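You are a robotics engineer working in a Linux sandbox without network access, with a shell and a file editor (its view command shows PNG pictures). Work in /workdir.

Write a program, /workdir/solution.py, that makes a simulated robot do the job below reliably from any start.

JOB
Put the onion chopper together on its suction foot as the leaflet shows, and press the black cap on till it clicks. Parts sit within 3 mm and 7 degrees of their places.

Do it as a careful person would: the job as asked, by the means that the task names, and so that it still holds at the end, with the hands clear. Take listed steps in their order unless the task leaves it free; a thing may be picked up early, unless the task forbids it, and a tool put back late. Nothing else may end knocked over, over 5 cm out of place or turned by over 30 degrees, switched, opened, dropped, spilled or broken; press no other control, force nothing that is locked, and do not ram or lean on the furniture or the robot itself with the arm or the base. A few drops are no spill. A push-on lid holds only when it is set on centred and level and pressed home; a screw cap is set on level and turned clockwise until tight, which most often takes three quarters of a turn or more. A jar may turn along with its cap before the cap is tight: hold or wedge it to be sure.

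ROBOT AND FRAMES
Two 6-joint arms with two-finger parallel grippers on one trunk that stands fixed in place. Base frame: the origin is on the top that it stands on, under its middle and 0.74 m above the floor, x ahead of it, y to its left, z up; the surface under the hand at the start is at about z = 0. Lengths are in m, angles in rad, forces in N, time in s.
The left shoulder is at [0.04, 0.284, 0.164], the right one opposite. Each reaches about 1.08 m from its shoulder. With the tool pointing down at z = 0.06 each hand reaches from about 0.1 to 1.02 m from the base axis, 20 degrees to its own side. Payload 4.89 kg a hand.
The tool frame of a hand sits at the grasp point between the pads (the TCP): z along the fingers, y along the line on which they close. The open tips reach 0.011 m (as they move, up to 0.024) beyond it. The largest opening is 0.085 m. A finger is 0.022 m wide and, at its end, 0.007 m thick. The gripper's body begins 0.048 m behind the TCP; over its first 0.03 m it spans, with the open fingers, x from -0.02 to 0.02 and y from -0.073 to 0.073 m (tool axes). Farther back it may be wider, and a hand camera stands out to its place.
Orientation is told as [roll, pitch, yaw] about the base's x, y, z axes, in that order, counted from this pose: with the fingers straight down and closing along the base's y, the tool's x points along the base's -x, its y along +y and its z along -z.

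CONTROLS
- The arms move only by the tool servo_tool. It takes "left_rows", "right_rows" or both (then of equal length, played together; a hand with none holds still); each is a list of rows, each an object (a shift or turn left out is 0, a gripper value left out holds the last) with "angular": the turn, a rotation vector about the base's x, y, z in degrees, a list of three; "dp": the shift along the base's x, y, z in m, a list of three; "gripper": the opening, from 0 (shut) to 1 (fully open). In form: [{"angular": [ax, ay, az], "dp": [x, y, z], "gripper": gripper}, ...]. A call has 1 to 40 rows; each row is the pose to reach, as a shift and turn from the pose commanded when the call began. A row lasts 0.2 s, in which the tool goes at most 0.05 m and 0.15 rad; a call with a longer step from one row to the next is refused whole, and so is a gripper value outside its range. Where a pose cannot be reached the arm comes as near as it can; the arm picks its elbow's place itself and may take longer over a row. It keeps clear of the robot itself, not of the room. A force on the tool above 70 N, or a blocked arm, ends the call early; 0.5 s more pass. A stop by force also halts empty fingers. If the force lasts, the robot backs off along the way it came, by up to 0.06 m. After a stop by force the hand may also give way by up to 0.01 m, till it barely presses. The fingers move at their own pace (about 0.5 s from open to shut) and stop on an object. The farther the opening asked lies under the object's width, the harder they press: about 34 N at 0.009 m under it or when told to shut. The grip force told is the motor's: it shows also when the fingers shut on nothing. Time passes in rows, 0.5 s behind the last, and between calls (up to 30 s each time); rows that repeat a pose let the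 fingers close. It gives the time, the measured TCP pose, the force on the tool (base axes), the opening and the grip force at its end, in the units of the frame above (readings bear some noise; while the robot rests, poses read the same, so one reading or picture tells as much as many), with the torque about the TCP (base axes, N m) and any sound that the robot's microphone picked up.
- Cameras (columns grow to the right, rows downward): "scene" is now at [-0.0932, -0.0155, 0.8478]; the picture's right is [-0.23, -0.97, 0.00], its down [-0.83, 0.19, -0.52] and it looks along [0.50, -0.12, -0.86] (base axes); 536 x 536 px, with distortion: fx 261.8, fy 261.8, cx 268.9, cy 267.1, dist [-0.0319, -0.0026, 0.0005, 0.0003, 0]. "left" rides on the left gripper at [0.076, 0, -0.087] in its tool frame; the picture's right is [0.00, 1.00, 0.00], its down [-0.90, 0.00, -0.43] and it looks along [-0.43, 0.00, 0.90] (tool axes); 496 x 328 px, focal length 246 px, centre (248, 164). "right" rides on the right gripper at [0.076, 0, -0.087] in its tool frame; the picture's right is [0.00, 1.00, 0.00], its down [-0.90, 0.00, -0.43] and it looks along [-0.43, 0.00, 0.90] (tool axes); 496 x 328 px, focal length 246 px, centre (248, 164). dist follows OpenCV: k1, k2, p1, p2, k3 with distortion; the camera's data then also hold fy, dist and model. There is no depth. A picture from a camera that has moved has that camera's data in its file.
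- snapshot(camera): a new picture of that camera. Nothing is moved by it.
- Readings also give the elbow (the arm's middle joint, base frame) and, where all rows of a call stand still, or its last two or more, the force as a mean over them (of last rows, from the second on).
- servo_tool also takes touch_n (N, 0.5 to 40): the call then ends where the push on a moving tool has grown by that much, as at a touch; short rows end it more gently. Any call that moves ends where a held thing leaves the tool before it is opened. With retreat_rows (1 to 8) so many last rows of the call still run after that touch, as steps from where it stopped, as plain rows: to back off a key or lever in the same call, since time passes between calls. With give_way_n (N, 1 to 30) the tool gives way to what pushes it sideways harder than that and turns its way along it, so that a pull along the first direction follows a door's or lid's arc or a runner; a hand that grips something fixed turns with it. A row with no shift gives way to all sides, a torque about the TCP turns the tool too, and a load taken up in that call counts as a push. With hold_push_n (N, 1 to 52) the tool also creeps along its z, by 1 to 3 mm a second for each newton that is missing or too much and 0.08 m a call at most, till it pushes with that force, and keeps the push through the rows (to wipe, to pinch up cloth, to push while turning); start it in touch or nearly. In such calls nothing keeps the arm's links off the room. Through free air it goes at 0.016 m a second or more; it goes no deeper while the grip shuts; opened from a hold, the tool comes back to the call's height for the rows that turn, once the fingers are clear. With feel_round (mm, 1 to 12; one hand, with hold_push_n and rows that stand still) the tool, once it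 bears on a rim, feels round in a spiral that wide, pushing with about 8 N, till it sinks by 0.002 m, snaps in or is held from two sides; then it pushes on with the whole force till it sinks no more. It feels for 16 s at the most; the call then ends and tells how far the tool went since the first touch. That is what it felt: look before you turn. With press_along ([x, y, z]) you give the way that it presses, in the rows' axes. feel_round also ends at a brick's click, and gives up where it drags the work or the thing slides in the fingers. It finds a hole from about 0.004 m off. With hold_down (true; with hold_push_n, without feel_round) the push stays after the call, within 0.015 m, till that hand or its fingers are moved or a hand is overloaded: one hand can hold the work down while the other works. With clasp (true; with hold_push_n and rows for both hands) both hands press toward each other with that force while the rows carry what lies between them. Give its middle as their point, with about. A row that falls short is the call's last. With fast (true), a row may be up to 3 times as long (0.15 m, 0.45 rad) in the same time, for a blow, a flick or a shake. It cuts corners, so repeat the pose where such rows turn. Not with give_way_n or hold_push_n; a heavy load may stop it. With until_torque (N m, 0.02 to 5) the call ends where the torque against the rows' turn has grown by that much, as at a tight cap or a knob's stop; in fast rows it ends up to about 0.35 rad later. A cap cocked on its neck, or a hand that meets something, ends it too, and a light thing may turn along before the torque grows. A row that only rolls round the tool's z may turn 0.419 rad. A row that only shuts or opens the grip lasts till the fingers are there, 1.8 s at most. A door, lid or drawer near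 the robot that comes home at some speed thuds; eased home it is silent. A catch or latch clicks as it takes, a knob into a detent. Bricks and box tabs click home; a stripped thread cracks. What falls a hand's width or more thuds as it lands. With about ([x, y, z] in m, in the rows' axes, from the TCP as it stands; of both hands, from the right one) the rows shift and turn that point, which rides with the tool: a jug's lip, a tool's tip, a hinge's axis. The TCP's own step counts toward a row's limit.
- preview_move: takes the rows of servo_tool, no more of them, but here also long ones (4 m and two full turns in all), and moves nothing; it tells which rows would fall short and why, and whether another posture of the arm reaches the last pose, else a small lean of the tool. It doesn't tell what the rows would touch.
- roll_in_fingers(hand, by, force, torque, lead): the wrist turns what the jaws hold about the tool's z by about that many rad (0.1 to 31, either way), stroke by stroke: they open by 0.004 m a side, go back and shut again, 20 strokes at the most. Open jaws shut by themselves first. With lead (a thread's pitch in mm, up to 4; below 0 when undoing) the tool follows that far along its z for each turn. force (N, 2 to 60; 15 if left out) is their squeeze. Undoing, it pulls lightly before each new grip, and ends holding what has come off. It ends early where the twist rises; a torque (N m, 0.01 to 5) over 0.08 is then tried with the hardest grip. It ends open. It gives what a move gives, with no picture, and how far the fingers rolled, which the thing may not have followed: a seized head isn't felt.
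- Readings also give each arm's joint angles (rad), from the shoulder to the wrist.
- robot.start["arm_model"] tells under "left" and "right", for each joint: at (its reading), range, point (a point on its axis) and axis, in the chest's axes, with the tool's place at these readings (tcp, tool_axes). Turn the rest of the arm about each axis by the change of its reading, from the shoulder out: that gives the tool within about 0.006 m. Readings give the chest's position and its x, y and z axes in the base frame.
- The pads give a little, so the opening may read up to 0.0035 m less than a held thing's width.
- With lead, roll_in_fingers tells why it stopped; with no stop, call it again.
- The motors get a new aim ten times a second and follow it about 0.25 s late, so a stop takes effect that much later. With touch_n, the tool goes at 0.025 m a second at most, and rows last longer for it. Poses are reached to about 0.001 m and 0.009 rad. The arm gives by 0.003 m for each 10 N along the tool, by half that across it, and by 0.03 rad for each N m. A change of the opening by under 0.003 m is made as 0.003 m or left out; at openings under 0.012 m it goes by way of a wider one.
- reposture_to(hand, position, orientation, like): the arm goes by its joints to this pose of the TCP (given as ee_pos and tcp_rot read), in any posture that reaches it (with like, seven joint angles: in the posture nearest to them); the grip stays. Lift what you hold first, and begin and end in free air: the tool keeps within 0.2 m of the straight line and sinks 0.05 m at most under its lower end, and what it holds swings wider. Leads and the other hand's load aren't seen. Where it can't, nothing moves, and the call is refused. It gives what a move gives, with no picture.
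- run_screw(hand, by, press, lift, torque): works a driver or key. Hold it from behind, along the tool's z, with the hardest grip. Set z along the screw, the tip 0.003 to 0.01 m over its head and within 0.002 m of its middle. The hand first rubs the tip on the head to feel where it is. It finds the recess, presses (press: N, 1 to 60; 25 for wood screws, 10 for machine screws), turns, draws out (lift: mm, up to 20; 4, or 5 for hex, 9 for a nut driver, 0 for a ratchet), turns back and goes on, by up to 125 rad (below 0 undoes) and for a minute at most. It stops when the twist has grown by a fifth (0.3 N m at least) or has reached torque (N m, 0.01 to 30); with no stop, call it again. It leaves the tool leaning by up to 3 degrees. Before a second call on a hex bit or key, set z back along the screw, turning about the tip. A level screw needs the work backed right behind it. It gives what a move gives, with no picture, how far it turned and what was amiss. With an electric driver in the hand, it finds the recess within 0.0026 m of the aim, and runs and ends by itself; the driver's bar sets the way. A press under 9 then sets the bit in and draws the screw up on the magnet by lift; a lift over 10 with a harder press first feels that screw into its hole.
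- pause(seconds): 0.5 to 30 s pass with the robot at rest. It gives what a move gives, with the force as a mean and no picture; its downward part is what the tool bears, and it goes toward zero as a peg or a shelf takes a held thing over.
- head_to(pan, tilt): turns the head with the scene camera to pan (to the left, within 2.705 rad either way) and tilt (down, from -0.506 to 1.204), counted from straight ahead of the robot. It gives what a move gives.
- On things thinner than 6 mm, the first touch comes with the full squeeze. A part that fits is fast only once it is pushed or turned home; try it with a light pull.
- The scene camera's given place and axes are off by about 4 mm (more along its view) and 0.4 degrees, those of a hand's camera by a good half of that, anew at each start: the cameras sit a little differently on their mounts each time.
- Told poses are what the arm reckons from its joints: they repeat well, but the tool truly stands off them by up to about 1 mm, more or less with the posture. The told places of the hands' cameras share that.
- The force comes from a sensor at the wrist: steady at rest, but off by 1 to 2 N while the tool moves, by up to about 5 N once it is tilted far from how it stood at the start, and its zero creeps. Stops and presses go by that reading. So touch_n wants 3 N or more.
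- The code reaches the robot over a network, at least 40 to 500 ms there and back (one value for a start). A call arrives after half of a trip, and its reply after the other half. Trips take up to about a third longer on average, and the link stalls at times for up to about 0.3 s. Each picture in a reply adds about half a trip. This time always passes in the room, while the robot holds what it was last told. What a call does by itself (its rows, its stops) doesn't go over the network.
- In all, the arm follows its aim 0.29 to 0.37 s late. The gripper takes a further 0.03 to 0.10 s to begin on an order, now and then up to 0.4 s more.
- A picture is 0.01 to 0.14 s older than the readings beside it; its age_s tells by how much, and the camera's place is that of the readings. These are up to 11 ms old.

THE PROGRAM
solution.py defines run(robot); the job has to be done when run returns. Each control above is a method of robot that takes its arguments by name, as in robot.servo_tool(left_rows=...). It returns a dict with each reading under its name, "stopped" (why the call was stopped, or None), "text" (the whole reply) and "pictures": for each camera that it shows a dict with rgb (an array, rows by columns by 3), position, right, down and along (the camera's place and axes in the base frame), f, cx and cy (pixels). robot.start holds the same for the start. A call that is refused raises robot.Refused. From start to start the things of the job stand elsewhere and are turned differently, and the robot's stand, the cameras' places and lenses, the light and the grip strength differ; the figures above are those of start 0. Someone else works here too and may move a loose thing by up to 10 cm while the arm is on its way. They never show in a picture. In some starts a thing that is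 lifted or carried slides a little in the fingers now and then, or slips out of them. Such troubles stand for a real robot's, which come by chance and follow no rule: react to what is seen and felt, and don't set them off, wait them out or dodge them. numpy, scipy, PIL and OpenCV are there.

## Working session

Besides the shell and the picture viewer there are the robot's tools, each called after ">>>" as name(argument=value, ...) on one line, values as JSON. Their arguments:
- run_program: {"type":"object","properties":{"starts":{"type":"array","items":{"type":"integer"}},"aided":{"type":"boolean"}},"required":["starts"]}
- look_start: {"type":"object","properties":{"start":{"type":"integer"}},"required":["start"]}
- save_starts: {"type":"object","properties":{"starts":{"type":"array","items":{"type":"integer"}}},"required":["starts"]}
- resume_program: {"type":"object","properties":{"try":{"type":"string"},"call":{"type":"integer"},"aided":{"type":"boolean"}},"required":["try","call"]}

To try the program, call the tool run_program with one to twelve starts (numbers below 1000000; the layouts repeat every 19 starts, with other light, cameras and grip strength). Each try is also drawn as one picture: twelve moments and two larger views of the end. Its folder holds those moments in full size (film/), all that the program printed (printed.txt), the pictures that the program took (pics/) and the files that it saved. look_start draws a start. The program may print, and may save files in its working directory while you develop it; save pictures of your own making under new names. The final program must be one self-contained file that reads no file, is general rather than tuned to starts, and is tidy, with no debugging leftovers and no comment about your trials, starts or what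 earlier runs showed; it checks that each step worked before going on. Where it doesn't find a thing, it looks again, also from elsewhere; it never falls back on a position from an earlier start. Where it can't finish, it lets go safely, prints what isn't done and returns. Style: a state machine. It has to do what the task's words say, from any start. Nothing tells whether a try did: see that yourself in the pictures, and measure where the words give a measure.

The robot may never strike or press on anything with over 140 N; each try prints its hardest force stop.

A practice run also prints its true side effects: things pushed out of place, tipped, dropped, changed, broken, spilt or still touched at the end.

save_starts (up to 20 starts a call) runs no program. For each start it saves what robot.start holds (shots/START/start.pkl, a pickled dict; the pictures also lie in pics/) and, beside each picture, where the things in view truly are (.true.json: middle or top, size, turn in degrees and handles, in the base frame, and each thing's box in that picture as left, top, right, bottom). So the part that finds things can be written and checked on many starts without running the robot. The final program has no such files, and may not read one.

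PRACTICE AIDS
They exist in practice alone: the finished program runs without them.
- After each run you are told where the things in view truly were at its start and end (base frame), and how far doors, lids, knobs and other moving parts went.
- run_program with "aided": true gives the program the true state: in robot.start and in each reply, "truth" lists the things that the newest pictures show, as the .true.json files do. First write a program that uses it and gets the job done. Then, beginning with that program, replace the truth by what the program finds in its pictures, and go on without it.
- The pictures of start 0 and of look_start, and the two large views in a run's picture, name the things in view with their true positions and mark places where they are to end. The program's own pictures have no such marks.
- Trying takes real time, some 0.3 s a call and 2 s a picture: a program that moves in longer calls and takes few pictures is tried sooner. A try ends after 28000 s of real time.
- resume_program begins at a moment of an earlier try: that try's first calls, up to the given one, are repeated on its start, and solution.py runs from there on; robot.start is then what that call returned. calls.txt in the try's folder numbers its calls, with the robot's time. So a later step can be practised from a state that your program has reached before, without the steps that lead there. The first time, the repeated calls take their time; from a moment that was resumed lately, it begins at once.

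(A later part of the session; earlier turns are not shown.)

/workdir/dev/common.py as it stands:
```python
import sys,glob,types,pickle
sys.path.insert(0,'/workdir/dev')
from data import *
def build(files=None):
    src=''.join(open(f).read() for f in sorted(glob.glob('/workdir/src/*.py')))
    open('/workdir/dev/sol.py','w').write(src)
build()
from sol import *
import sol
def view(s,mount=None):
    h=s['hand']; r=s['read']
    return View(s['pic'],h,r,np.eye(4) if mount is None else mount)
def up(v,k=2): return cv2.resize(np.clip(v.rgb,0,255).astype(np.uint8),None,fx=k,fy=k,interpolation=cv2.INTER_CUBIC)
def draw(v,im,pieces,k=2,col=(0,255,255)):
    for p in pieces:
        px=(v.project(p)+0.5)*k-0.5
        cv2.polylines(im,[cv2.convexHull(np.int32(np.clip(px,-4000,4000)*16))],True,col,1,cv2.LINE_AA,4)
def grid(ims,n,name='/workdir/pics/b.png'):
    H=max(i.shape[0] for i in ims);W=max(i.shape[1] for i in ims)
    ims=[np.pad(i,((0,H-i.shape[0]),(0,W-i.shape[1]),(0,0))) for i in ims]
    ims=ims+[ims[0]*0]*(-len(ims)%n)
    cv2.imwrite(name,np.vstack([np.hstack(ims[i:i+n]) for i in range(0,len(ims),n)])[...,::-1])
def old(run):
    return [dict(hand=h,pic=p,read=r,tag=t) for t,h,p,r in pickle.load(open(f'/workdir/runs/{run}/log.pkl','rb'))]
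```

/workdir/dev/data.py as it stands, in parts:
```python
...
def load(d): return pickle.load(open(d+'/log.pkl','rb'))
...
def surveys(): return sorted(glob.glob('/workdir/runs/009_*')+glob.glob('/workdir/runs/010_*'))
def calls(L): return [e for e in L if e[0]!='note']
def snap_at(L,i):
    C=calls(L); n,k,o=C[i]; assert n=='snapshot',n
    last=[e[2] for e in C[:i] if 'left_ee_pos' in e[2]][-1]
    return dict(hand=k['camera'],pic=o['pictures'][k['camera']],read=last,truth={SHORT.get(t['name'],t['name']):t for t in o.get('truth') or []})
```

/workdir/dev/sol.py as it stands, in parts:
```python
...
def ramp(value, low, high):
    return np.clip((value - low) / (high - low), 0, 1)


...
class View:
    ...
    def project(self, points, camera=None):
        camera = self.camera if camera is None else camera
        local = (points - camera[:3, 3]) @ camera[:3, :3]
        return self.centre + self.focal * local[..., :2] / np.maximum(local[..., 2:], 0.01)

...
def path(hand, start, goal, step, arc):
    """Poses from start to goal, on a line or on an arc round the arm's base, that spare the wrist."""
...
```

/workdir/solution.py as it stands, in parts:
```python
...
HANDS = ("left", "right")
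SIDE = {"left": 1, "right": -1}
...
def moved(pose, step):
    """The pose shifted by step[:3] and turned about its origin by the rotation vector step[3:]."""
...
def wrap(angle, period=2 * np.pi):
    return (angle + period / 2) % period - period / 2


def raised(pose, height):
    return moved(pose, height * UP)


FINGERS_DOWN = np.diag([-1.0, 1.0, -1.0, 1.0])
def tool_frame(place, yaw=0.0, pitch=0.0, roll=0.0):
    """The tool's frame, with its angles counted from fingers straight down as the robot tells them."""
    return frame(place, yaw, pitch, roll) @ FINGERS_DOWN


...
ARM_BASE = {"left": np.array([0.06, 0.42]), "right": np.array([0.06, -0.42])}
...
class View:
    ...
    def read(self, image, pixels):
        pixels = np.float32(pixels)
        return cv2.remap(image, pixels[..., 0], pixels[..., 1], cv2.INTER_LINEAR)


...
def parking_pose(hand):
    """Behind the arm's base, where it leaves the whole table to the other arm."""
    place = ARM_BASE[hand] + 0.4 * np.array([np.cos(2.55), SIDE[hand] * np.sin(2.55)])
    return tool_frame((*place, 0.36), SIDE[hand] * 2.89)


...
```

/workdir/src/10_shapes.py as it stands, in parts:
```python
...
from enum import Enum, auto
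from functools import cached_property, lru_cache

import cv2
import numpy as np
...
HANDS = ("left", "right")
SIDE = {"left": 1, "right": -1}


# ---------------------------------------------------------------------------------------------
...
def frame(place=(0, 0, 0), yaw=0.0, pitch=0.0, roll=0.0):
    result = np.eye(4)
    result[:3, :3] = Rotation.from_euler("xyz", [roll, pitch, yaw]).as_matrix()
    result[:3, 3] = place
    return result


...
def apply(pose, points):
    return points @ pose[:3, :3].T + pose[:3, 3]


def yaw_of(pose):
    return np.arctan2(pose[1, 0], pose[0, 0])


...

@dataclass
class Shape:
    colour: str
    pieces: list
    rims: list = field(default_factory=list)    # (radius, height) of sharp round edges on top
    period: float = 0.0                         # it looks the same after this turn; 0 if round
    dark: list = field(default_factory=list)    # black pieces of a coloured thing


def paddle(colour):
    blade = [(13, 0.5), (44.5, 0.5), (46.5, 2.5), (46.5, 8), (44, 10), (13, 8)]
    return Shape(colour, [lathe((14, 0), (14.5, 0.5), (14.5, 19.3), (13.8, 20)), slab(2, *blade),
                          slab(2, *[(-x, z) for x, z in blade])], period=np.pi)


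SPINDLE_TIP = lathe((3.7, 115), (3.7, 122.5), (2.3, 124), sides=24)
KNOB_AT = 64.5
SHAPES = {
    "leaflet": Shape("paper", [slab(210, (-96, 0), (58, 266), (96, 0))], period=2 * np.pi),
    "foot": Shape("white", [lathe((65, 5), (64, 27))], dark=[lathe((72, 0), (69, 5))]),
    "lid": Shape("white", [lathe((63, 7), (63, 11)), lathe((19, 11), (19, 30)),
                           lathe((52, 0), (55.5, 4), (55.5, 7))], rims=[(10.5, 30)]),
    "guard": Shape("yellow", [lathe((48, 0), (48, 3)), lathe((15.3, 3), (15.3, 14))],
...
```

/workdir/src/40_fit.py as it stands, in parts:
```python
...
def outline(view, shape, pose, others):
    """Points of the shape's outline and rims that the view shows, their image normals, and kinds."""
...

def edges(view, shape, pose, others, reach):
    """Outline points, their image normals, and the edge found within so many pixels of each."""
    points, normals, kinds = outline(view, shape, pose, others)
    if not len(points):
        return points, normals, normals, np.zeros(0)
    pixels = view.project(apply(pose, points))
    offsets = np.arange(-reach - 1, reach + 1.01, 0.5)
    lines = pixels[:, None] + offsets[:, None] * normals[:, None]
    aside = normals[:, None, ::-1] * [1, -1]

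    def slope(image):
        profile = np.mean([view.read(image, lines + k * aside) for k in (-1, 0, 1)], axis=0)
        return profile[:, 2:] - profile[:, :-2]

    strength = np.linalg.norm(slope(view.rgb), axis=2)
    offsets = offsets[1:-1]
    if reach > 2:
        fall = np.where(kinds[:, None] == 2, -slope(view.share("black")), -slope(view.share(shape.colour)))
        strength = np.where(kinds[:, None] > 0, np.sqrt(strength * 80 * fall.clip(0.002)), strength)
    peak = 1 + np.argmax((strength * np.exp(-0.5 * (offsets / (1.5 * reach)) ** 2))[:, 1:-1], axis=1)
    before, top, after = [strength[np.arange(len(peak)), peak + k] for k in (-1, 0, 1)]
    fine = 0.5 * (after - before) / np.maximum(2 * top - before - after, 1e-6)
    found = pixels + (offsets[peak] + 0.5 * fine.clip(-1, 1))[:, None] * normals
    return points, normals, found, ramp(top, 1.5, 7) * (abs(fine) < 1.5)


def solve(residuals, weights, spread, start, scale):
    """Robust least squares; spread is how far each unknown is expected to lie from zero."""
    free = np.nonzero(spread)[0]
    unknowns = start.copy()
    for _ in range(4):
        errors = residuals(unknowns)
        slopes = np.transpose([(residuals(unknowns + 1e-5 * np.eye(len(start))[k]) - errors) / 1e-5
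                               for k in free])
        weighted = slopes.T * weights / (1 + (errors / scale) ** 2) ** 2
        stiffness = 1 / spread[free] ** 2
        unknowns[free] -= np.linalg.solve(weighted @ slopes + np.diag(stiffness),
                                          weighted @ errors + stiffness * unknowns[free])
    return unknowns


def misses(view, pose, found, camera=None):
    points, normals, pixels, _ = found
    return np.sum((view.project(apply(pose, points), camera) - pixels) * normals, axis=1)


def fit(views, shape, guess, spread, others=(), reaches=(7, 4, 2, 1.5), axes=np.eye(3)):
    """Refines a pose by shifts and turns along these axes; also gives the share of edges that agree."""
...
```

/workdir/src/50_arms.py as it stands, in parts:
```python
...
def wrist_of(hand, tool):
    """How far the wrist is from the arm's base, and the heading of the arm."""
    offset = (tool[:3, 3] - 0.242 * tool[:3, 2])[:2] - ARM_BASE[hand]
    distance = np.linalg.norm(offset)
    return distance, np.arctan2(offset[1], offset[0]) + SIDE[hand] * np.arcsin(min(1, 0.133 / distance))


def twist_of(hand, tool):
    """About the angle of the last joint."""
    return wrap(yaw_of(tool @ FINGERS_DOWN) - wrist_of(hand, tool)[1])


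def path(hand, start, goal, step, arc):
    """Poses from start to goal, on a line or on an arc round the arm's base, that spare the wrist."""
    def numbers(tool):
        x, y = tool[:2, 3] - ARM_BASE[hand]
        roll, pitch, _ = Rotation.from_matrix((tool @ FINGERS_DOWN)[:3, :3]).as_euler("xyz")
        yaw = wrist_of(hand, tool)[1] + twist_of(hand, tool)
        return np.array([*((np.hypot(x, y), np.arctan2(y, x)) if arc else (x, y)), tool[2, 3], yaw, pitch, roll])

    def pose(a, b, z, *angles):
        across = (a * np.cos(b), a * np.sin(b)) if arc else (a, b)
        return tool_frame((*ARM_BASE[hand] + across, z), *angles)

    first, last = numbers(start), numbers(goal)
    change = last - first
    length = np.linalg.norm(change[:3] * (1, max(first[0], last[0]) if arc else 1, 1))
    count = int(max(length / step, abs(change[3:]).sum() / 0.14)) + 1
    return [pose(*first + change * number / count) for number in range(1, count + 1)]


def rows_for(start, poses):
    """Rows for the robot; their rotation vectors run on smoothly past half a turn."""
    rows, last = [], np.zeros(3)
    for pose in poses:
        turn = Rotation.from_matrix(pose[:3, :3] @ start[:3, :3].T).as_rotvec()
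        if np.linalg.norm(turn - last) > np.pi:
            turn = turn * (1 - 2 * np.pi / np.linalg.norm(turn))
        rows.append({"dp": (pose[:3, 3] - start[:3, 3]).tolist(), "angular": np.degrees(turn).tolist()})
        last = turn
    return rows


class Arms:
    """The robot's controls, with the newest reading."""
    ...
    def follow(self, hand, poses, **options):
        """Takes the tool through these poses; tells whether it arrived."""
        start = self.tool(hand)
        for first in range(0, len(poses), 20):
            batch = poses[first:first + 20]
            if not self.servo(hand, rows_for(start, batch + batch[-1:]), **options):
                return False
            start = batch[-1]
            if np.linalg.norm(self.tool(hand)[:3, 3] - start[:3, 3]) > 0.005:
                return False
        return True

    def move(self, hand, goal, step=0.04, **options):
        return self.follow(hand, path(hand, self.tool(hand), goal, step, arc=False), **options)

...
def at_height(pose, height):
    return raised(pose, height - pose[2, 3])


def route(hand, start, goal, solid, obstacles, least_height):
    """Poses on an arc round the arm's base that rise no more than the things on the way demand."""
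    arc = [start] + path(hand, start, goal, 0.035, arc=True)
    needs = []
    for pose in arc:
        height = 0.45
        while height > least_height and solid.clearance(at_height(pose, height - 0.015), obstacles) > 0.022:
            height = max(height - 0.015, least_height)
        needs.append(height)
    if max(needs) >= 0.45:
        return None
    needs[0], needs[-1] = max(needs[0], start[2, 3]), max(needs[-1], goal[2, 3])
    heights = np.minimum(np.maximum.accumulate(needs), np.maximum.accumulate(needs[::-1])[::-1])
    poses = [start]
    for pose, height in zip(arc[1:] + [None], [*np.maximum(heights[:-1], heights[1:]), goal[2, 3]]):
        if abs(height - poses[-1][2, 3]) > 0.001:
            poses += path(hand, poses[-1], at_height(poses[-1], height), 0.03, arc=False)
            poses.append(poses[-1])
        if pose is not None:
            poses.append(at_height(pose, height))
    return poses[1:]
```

View /workdir/pics/b.png

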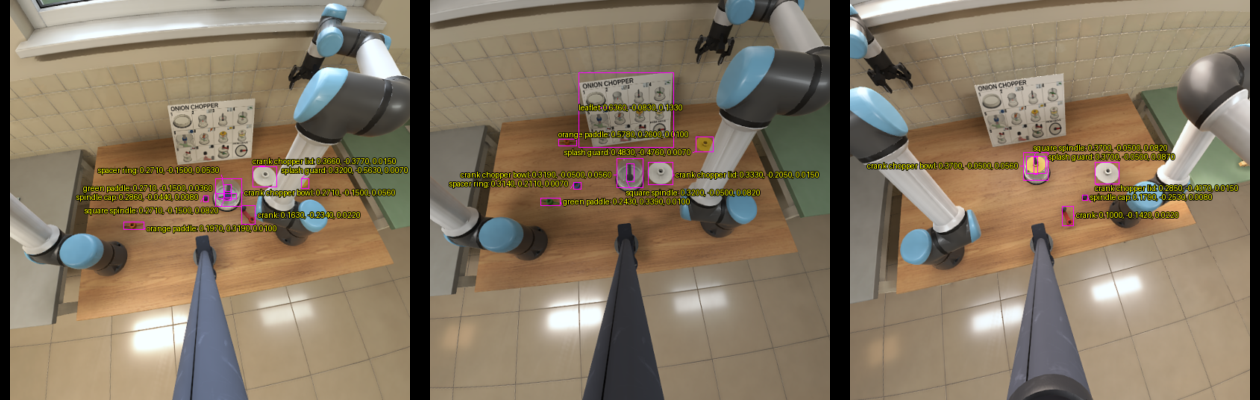

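```bash
cd /workdir; tail -n 3 runs/015_start4/log.txt runs/015_start1/log.txt; grep -h "grasp" runs/015_start[013]/log.txt | tail -n 24 | cut -c1-80;  grep -h "shaft" runs/015_start*/log.txt | tr '\n' ';'; python3 - <<'EOF'
import sys; sys.path.insert(0,'/workdir/dev')
from common import *
C=calls(load('runs/015_start10'))
for i in range(5): print(C[i][2].get('left_ee_pos'),C[i][2].get('right_ee_pos'))
print([ (load(d)[0][2]['left_ee_pos'],load(d)[0][2]['right_ee_pos']) for d in surveys()])
ims=[]
for d,i in (('015_start4',49),('015_start1',307),('015_start10',63),('015_start8',68),('015_start0',121),('015_start2',95)):
    ims.append(cv2.resize(snap_at(load('runs/'+d),i)['pic']['rgb'],None,fx=1.1,fy=1.1))
grid(ims,3)
EOF
```

```text
==> runs/015_start4/log.txt <==
 46 grasp bowl left 0.260 [0.507 0.220 0.047] 0.000 0.146 0.032
 49 seen bowl 0.385 [0.9 2.3]
 49 fit bowl 0.493

==> runs/015_start1/log.txt <==
302 grasp cap right 0.170 [0.206 -0.142 0.027] 0.000 0.135 0.052
307 seen cap 0.465 [2.3 3.6]
307 fit cap 0.461
 73 grasp spindle left 0.236 [0.470 0.315 0.117] 0.000 -0.244 0.040
102 grasp green right 0.323 [0.278 0.165 0.029] 0.000 0.112 0.055
154 grasp spacer left 0.224 [0.434 0.231 0.026] 0.000 0.146 0.057
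184 grasp orange left 0.236 [0.280 0.045 0.029] 0.000 -0.186 0.055
216 grasp guard right 0.341 [0.349 -0.416 0.028] 0.000 0.071 0.056
249 grasp lid left 0.321 [0.189 -0.205 0.037] 0.000 -0.022 0.064
283 grasp crank right 2.168 [0.245 -0.534 0.028] 0.300 -0.382 0.055
315 grasp cap left 0.771 [0.398 -0.042 0.027] 0.000 -0.866 0.052
 46 grasp bowl left 0.255 [0.399 0.073 0.047] 0.000 0.128 0.032
 76 grasp spindle right 0.361 [0.523 0.081 0.117] 0.000 -0.193 0.040
109 grasp green left 0.279 [0.441 0.334 0.029] 0.000 0.837 0.055
138 grasp spacer right 0.343 [0.227 0.234 0.026] 0.000 0.055 0.057
173 grasp orange left 0.199 [0.384 0.245 0.029] 0.000 0.147 0.055
207 grasp guard right 0.208 [0.431 -0.529 0.028] 0.000 -0.150 0.056
236 grasp lid right 0.223 [0.447 -0.245 0.037] 0.000 -0.107 0.064
267 grasp crank left 0.416 [0.110 -0.255 0.026] 0.000 0.776 0.055
302 grasp cap right 0.170 [0.206 -0.142 0.027] 0.000 0.135 0.052
 45 grasp bowl left 0.303 [0.460 0.012 0.047] 0.000 0.168 0.032
 75 grasp spindle right 0.197 [0.382 -0.324 0.117] 0.000 0.286 0.040
103 grasp green right 0.289 [0.271 -0.045 0.029] 0.000 -0.744 0.055
134 grasp spacer left 0.274 [0.516 0.189 0.026] 0.000 -0.188 0.057
164 grasp orange left 0.290 [0.370 0.186 0.029] 0.000 0.954 0.055
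195 grasp guard right 0.203 [0.425 -0.582 0.028] 0.000 -0.028 0.056
227 grasp lid left 0.347 [0.228 -0.242 0.037] 0.000 -0.052 0.064
 97 shaft 0.854 [-1.0 -0.5 0.0] 1.798;183 shaft 0.586 [0.6 -1.8 0.0] -10.780;278 shaft 0.660 [-1.9 1.0 0.0] -4.093;105 shaft 0.945 [-0.995 -0.462 0.000] -0.158;169 shaft 0.778 [-0.7 -1.0 0.0] -0.325;263 shaft 0.698 [-0.778 -0.232 0.000] -1.600;119 shaft 0.978 [0.354 -0.349 0.000] 6.966;182 shaft 0.740 [0.260 0.713 0.000] 6.790;102 shaft 0.967 [0.317 0.314 0.000] -0.254;163 shaft 0.771 [0.6 1.1 0.0] -0.189;258 shaft 0.680 [-0.1 1.1 0.0] 0.702;100 shaft 0.890 [-0.239 0.579 0.000] 0.687; 98 shaft 0.978 [-1.1 -1.2 0.0] 0.281;164 shaft 0.768 [-1.1 0.3 0.0] -2.777;[0.5994, 0.3809, 0.2998] [0.5559, -0.0762, 0.2452]
[0.5994, 0.3808, 0.2998] [0.5137, -0.693, 0.2448]
[0.5994, 0.3807, 0.2998] [0.0062, -0.872, 0.2446]
[0.5993, 0.381, 0.2998] [-0.272, -0.6432, 0.3597]
[0.4597, 0.4002, 0.3902] [-0.2718, -0.6434, 0.3596]
[([0.5147, 0.224, 0.3541], [0.5589, -0.3189, 0.2933]), ([0.484, 0.2852, 0.3456], [0.5947, -0.177, 0.3366]), ([0.5125, 0.2288, 0.2617], [0.5543, -0.3079, 0.2777]), ([0.4746, -0.0013, 0.2481], [0.2941, -0.8894, 0.3516]), ([0.5317, 0.3346, 0.248], [0.5363, -0.1651, 0.299]), ([0.6745, 0.2789, 0.2692], [0.5812, -0.228, 0.3202]), ([0.5295, 0.1848, 0.2593], [0.6444, -0.2816, 0.2762]), ([0.5205, 0.2096, 0.2934], [0.5393, -0.1542, 0.2922]), ([0.5826, 0.2952, 0.2655], [0.503, -0.2475, 0.2455]), ([0.5124, 0.229, 0.3464], [0.5191, -0.213, 0.2667]), ([0.5343, 0.292, 0.2531], [0.5369, -0.1646, 0.3478]), ([0.6684, 0.2153, 0.2635], [0.5818, -0.2713, 0.272]), ([0.5872, 0.3141, 0.2464], [0.5434, -0.1423, 0.2789]), ([0.6462, 0.2811, 0.3191], [0.54, -0.1519, 0.3346]), ([0.5155, 0.2214, 0.3526], [0.5469, -0.124, 0.2578]), ([0.5427, 0.2484, 0.2443], [0.5184, -0.2145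, 0.302]), ([0.5884, 0.4341, 0.3526], [0.5418, -0.1461, 0.2746]), ([0.6433, 0.0735, 0.2485], [0.5228, -0.4221, 0.2489]), ([0.6238, 0.2989, 0.2675], [0.5395, -0.2888, 0.3035])]
```

View /workdir/pics/b.png

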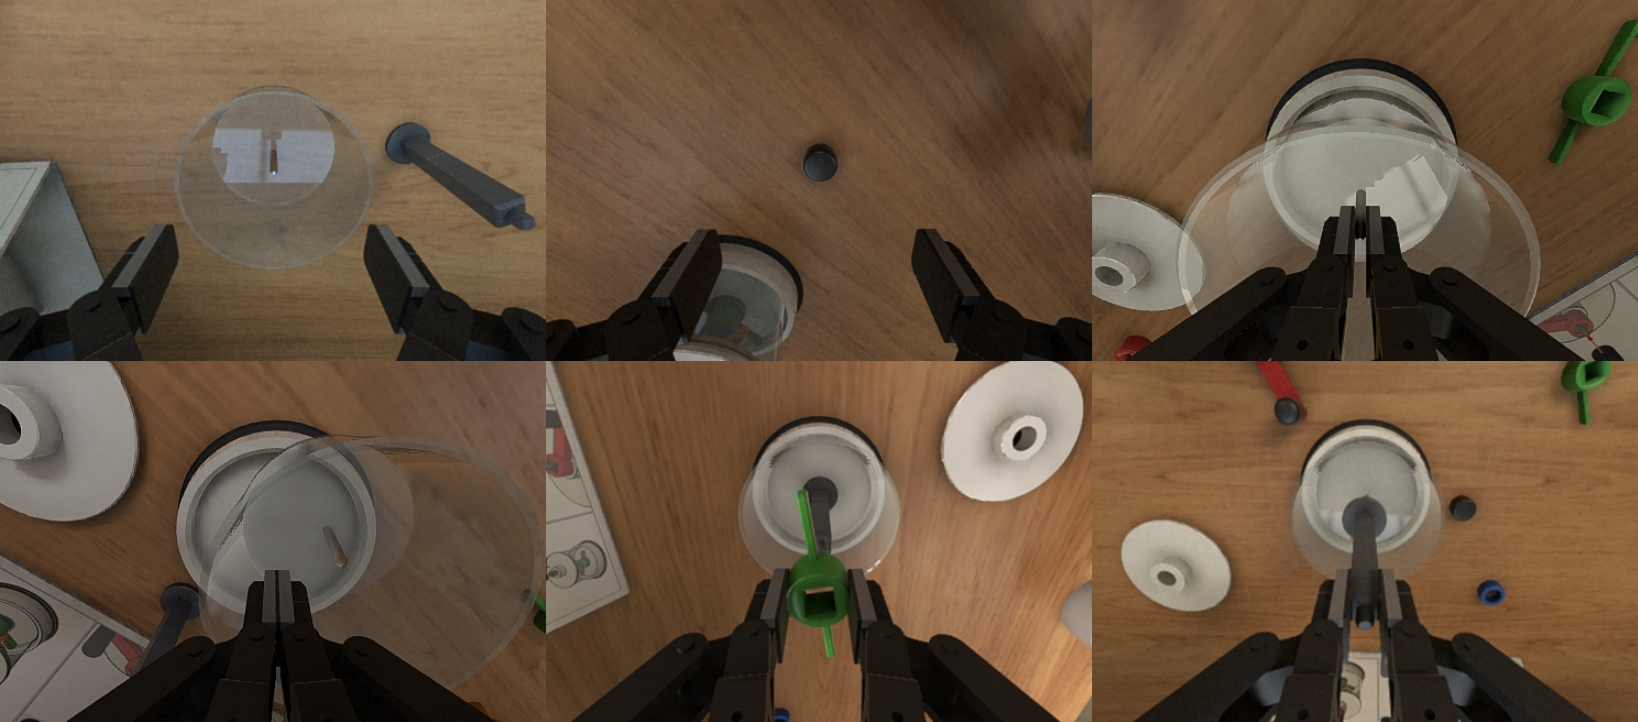

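```bash
cd /workdir; python3 - <<'EOF'
s=open('src/50_arms.py').read()
a=s.index('def path'); b=s.index('def rows_for')
s=s[:a]+'''def path(hand, start, goal, step):
    """Poses on a straight line, bent round the arm's base where needed, that spare the wrist."""
    def numbers(tool):
        x, y = tool[:2, 3] - ARM_BASE[hand]
        roll, pitch, _ = Rotation.from_matrix((tool @ FINGERS_DOWN)[:3, :3]).as_euler("xyz")
        yaw = wrist_of(hand, tool)[1] + twist_of(hand, tool)
        return np.array([np.hypot(x, y), np.arctan2(y, x), tool[2, 3], yaw, pitch, roll])

    line = np.linspace(numbers(start), numbers(goal), 200)
    swing = abs(line[:, 1] - line[0, 1]) + 1e-9
    radius = np.minimum(line[:, 0], 0.36)
    if swing[-1] < np.pi:
        chord = np.sin(swing[-1]) / (np.sin(swing) / line[-1, 0] + np.sin(swing[::-1]) / line[0, 0])
        radius = np.maximum(radius, chord if swing[-1] > 0.001 else line[:, 0])
    radius[[0, -1]] = line[[0, -1], 0]
    line[:, :2] = ARM_BASE[hand] + radius[:, None] * np.c_[np.cos(line[:, 1]), np.sin(line[:, 1])]
    change = np.diff(line, axis=0)
    effort = np.maximum(np.linalg.norm(change[:, :3], axis=1) / step, abs(change[:, 3:]).sum(1) / 0.14)
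    rows = np.r_[0, np.cumsum(effort + 1e-9)]
    at = np.linspace(0, rows[-1], int(rows[-1]) + 2)[1:]
    return [tool_frame(row[:3], *row[3:]) for row in np.transpose([np.interp(at, rows, each) for each in line.T])]


'''+s[b:]
s=s.replace(", arc=False)",")").replace(", arc=True)",")")
s=s.replace('"""Poses on an arc round the arm\'s base that rise no more','"""Poses from start to goal that rise no more').replace("arc = [start]","line = [start]").replace("for pose in arc:","for pose in line:").replace("zip(arc[1:]","zip(line[1:]")
open('src/50_arms.py','w').write(s)
EOF
cat > dev/x2.py <<'EOF'

def run(robot):
    arms = Arms(robot)
    for h in HANDS: arms.move(h, at_height(arms.tool(h), 0.35))
    for h in HANDS: print(arms.move(h, parking_pose(h)), arms.reading[h + '_joint angles'])
    for name, x, y, z in [('hub3', .151, -.507, .002), ('knob3', .201, -.466, .02), ('guard17', .201, -.492, .004), ('hub6', .109, -.33, .002), ('knob6', .135, -.271, .02), ('cap12', .087, .009, .002),('r.12front',.18,-.42,.002),('r.15out',.10,-.57,.002)]:
        for h in HANDS:
            if h == 'right' and name in ('hub6', 'knob6'): continue
            ready = tool_frame((0.36, SIDE[h] * 0.2, 0.33)); arms.move(h, ready)
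            d = np.array([x, y]) - ARM_BASE[h]; b = np.arctan2(d[1], d[0]); out = f'{name} {h}: '
            for lean in (0, 0.25, 0.5, 0.75):
                res = ''
                for turn in (0, 0.8, 1.6, 2.4, 3.14, -2.4, -1.6, -0.8) if lean else (0, 1.57):
                    # the wrist lies toward bearing b + turn from the TCP
                    yaw, pitch = b + turn, lean
                    if abs(wrap(yaw - b)) > 1.7: yaw, pitch = yaw + np.pi, -lean
                    tool = tool_frame((x, y, z + 0.006 + 0.009 * np.sin(lean)), yaw, pitch)
                    tool = moved(tool, -0.018 * tool[:3, 2])
                    if not 0.2 < wrist_of(h, tool)[0] < 0.96: res += '-'; continue
                    P = path(h, ready, raised(tool, 0.3 - tool[2, 3]), 0.08)[-36:] + [raised(tool, 0.1), tool]
                    t = robot.preview_move(**{h + '_rows': rows_for(arms.tool(h), P)})['text']
                    res += 'O' if 'fall short' not in t else 'j' if 'joint' in t else 's' if 'itself' in t or 'robot' in t else 'r'
                out += res + ' '
            print(out)
            arms.move(h, parking_pose(h))
    print(t)
EOF
cat src/*.py dev/x2.py > solution.py
```

```text
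(no output)
```

>>> run_program(starts=[3], aided=true)

```text
start 3: the program ran to its end; ended at 306 s after 297 calls; force stops 0; side effects: none; picture: runs/016_start3/film.png
truly, at the start (base frame, m): crank chopper bowl middle [0.459, 0.011, 0.04], turned -145.0 degrees; square spindle middle [0.38, -0.323, 0.062], turned 9.0 degrees; green paddle middle [0.268, -0.047, 0.01], turned -180.0 degrees; spacer ring middle [0.514, 0.189, 0.007], turned 127.0 degrees; orange paddle middle [0.367, 0.184, 0.01], turned -143.0 degrees; splash guard middle [0.422, -0.58, 0.007], turned 47.0 degrees; crank chopper lid middle [0.225, -0.242, 0.015], turned -142.0 degrees; leaflet middle [0.691, -0.023, 0.133], turned -89.0 degrees
truly, at the end (base frame, m): crank chopper bowl middle [0.459, 0.011, 0.04], turned -145.0 degrees; square spindle middle [0.38, -0.323, 0.062], turned 9.0 degrees; green paddle middle [0.268, -0.047, 0.01], turned -180.0 degrees; spacer ring middle [0.514, 0.189, 0.007], turned 127.0 degrees; orange paddle middle [0.367, 0.184, 0.01], turned -143.0 degrees; splash guard middle [0.422, -0.58, 0.007], turned 47.0 degrees; crank chopper lid middle [0.225, -0.242, 0.015], turned -142.0 degrees; crank middle [0.174, -0.488, 0.022], turned 39.0 degrees; spindle cap middle [0.269, -0.409, 0.008], turned 76.0 degrees
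True [-2.892, -0.269, 0.0, 1.766, 1.494, 1.571, -0.005]
True [-2.89, -0.271, 0.0, 1.768, 1.499, 1.573, 0.002]
hub3 left: rr --rrrrr- --jrrrr- --jrrrr- 
hub3 right: -- -------- ss-----s Oss---ss 
knob3 left: rr -rrrrrrr --jsrrr- --jsrrr- 
knob3 right: -- s------- OO-----s OOs---sO 
guard17 left: rr --rrrrr- --jrrrr- --jsrrr- 
guard17 right: -- ss-----s OO-----s OOs---sO 
hub6 left: rr rrrrrrrr rrrssrrr rjrOsrrr 
knob6 left: OO rrOOOOOr rrOOOOsr rjOOOsrr 
cap12 left: ss ssOOssss sOOOssss sOOOssss 
cap12 right: sO ssssssOO ssssssOO ssssssOO 
r.12front left: rr rrrrrrrr -jjrrrrr --jsrrr- 
r.12front right: -- -------- ss-----s Oss---ss 
r.15out left: -- ---rrr-- ---rrr-- ---rrr-- 
r.15out right: -- ss-----s OO-----s OOs---sO 
every row is in reach
```

```bash
cd /workdir; python3 - <<'EOF'
s=open('src/40_fit.py').read()
s=s.replace('''def edges(view, shape, pose, others, reach):
    """Outline points, their image normals, and the edge found within so many pixels of each."""
    points, normals, kinds = outline(view, shape, pose, others)
    if not len(points):
        return points, normals, normals, np.zeros(0)''','''@dataclass
class Edges:
    points: np.ndarray      # on the shape
    normals: np.ndarray     # in the picture
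    outer: np.ndarray       # whether a point is on the outline, not on a rim
    pixels: np.ndarray      # where its edge was found
    weights: np.ndarray

    def misses(self, view, pose, bloom, camera=None):
        """How far the drawn shape is off the edges; bloom is by how much the lens widens things."""
        drawn = view.project(apply(pose, self.points), camera)
        return np.sum((drawn - self.pixels) * self.normals, axis=1) + bloom * self.outer


def edges(view, shape, pose, others, reach):
    """The edge found within so many pixels of each point of the shape's outline."""
    points, normals, kinds = outline(view, shape, pose, others)
    if not len(points):
        return Edges(points, normals, kinds, normals, kinds)''')
s=s.replace("return points, normals, found, ramp(top, 1.5, 7) * (abs(fine) < 1.5)","return Edges(points, normals, kinds > 0, found, ramp(top, 1, 5) * (abs(fine) < 1.5))")
a=s.index('def misses(view, pose, found')
s=s[:a]+'''def fit(views, shape, guess, spread, others=(), reaches=(7, 4, 2, 1.5)):
    """Refines a pose by shifts and turns in its own axes; also gives the share of edges that agree."""
    def pose_for(unknowns):
        return guess @ moved(np.eye(4), unknowns[:6])

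    def residuals(unknowns):
        return np.concatenate([each.misses(view, pose_for(unknowns), unknowns[6]) for view, each in zip(views, found)])

    unknowns = np.zeros(7)
    for reach in reaches:
        found = [edges(view, shape, pose_for(unknowns), others, reach) for view in views]
        weights = np.concatenate([each.weights for each in found])
        if len(weights) < 12:
            return 0.0, guess
        unknowns = solve(residuals, weights, np.r_[spread, 0.3], unknowns, 0.3 + 0.4 * reach)
    return np.mean(weights * (abs(residuals(unknowns)) < 0.8)), pose_for(unknowns)


def best_fit(views, shape, guesses, spread, others=()):
    """The best of the fits from these guesses; the first guess stands unless another is clearly better."""
    results = [fit(views, shape, guess, spread, others, (4, 2, 1.5)) for guess in guesses]
    best = max(results, key=first)
    return results[0] if results[0][0] > best[0] - 0.06 else fit(views, shape, best[1], spread, others, (2, 1.5))


def measure_hold(view, name, hold):
    """How well a held part is seen, and its pose in the tool's frame, where it may have slid."""
    shape = SHAPES[name]
    turns = (0, -0.15, 0.15, -0.3, 0.3) if shape.period > 2 else (0,)
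    slides = [frame((0, 0, down)) @ hold @ frame(yaw=turn) for down in (0, 0.004, 0.008, 0.012) for turn in turns]
    slides += [frame((side * along, 0, 0.002), pitch=side * tip) @ hold for side in (-1, 1)
               for along, tip in ((0.004, 0), (0.008, 0), (0, 0.07), (0, 0.15), (0, 0.25))]
    spread = [0.0015, 0.001, 0.002, 0, 0.03, 0.05 * (len(turns) > 1)]
    agreement, pose = best_fit([view], shape, [view.tool @ slide for slide in slides], spread)
    pose = np.linalg.inv(view.tool) @ pose
    return agreement, moved(pose, (0, hold[1, 3] - pose[1, 3], 0))


def calibrate(views, shape, guess, others):
    """Finds how one camera sits on its mount, and where a round fixed thing stands in its views."""
    def residuals(unknowns):
        mount, pose = moved(np.eye(4), unknowns[:6]), moved(guess, [*unknowns[6:8], 0])
        return np.concatenate([each.misses(view, pose, unknowns[8], view.told @ mount)
                               for view, each in zip(views, found)])

    unknowns = np.zeros(9)
    for reach in (7, 4, 2, 1.5):
        for view in views:
            view.mount = moved(np.eye(4), unknowns[:6])
        found = [edges(view, shape, moved(guess, [*unknowns[6:8], 0]), others, reach) for view in views]
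        weights = np.concatenate([each.weights for each in found])
        unknowns = solve(residuals, weights, np.array([0.002] * 3 + [0.003] * 3 + [0.02, 0.02, 0.1]),
                         unknowns, 0.3 + 0.4 * reach)
    agreement = np.mean(weights * (abs(residuals(unknowns)) < 0.8))
    return agreement, moved(np.eye(4), unknowns[:6]), moved(guess, [*unknowns[6:8], 0])
'''
s=s.replace("weighted = slopes.T * weights / (1","weighted = slopes.T * 0.3 * weights / (1")
open('src/40_fit.py','w').write(s)
s=open('src/10_shapes.py').read()
s=s.replace("from functools import cached_property, lru_cache\n","from functools import cached_property, lru_cache\nfrom operator import itemgetter\n").replace('SIDE = {"left": 1, "right": -1}\n','SIDE = {"left": 1, "right": -1}\nfirst = itemgetter(0)\n')
open('src/10_shapes.py','w').write(s)
s=open('src/50_arms.py').read()
s=s.replace("for first in range(0, len(poses), 20):\n            batch = poses[first:first + 20]","for row in range(0, len(poses), 20):\n            batch = poses[row:row + 20]")
open('src/50_arms.py','w').write(s)
EOF
cat > dev/t9.py <<'EOF'
from common import *
import glob,collections
def hub(t,n):
    c=np.array(t['centre'],float); y=np.radians(t['yaw'])
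    if n=='crank': c[:2]-=0.030*np.array([np.cos(y),np.sin(y)])
    return c
def one(d):
    L=load(d); i=-1; M={}; out=[]; S=[]
    for e in L:
        if e[0]!='note':
            i+=1
            if e[0]=='snapshot': S.append(i)
            continue
        w=e[1]['tag'].split()
        if w[1]=='cal':
            V=[view(snap_at(L,j)) for j in S[-5:]]; xy=[float(x.strip('[]')) for x in w[-3:-1]]
            a,M[w[2]],F=calibrate(V,SHAPES['foot'],frame((xy[0]/1000,xy[1]/1000,0)),[])
        if w[1]=='grasp': name,hand,lean=w[2],w[3],float(w[8])
        if w[1]=='hand' and lean==0:
            s=snap_at(L,i); v=view(s,M[hand]); t=s['truth'].get(name)
            if t is None: continue
            if w[2]=='shut':
                yaw=yaw_of(v.tool); per=SHAPES[name].period
                if name=='crank': yaw+=np.pi*np.round(wrap(np.radians(t['yaw'])-yaw)/np.pi)
                hold=np.linalg.inv(v.tool)@frame((*v.tool[:2,3],0),yaw); p0=apply(np.linalg.inv(v.tool),hub(t,name)); y0=t['yaw']-np.degrees(yaw_of(v.tool))
            a,h=measure_hold(v,name,hold); dp=(h[:3,3]-hold[:3,3])*1000; dr=np.degrees(cv2.Rodrigues(h[:3,:3]@hold[:3,:3].T)[0].ravel())
            tp=(apply(np.linalg.inv(v.tool),hub(t,name))-p0)*1000; ty=-wrap(t['yaw']-np.degrees(yaw_of(v.tool))-y0,360)*(SHAPES[name].period>2)
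            out.append((name,w[2],d[-11:],i,a,dp[0]-tp[0],dp[2]-tp[2],dr[1],dr[2]-ty,tp[2],ty))
    return out
if __name__=='__main__':
    from multiprocessing import Pool
    cv2.setNumThreads(1)
    R=sum(Pool(2).map(one,sorted(glob.glob('/workdir/runs/015_*')+glob.glob('/workdir/runs/012_*7'))),[])
    for n in SHAPES:
        for k in('shut','above'):
            A=np.array([r[4:9] for r in R if r[0]==n and r[1]==k])
            if len(A): print(n,k,len(A),'min a %.2f'%A[:,0].min(),'mean',A.mean(0).round(1),'max',abs(A[:,1:]).max(0).round(1))
    for r in R:
        if abs(r[9])>1.5 or abs(r[10])>2: print(r[:4],np.round(r[4:],1))
EOF
time OMP_NUM_THREADS=1 python3 dev/t9.py
```

```text
lid shut 4 min a 0.93 mean [ 1.  -0.3  1.   0.  -0. ] max [0.7 1.2 0.1 0. ]
lid above 4 min a 0.82 mean [ 0.9 -0.3  1.   0.  -0. ] max [1.3 1.4 0.1 0. ]
guard shut 5 min a 0.87 mean [ 0.9 -0.3  1.1  0.5 -0. ] max [1.1 1.2 0.7 0. ]
guard above 5 min a 0.89 mean [ 0.9 -0.4  0.8  0.1  0. ] max [2.3 1.2 0.2 0. ]
green shut 6 min a 0.80 mean [0.9 0.1 0.5 0.  0.1] max [0.6 0.7 0.2 0.3]
green above 6 min a 0.75 mean [ 0.9  0.6  0.9  0.7 -0.1] max [1.5 1.9 4.6 0.6]
orange shut 5 min a 0.76 mean [ 0.9  0.2  0.3 -0.9  0.2] max [0.6 0.7 4.2 0.7]
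orange above 5 min a 0.81 mean [ 0.9 -0.4  1.2  0.2  0.1] max [1.9 1.7 0.4 0.6]
spacer shut 6 min a 0.95 mean [ 1.  -0.6  1.9  1.6  0. ] max [1.2 2.3 1.9 0. ]
spacer above 6 min a 0.93 mean [ 1.  -0.7  1.8  0.9  0. ] max [1.4 2.6 1.2 0. ]
crank shut 2 min a 0.69 mean [ 0.7  0.4 -0.8  1.2  0.5] max [1.1 2.2 1.8 1.1]
crank above 2 min a 0.68 mean [ 0.7 -1.3  1.   0.4  1. ] max [3.3 1.4 0.6 1.6]
spindle shut 8 min a 0.90 mean [ 1.  -0.1  0.6 -0.1 -0. ] max [0.8 1.  0.4 0. ]
spindle above 8 min a 0.91 mean [ 1.  -0.6  0.5 -0.  -0. ] max [2.  1.5 0.3 0. ]
cap shut 2 min a 1.00 mean [ 1.   0.3  0.3 -0.1  0. ] max [0.3 0.5 0.2 0. ]
cap above 2 min a 0.90 mean [ 1.  -0.   0.2 -0.2  0. ] max [0.1 0.6 0.2 0. ]
bowl shut 10 min a 0.54 mean [0.8 0.8 1.2 0.6 0. ] max [1.3 1.4 1.  0. ]
bowl above 9 min a 0.70 mean [0.8 0.6 1.3 0.5 0. ] max [1.7 2.1 1.  0. ]
('green', 'above', '/015_start0', 121) [ 0.9  0.9  0.3 -0.5  0.4 -0.5 -8.6]
('bowl', 'above', '/015_start1', 62) [0.8 0.3 1.1 0.8 0.  2.  0. ]
('bowl', 'above', '015_start10', 63) [ 0.8 -0.2  1.1 -0.2  0.   9.6 -0. ]
('spindle', 'above', '/015_start2', 95) [ 1.  -0.7 -0.2 -0.3 -0.   2.6 -0. ]
real	0m10.250s
user	0m17.863s
sys	0m0.380s
```

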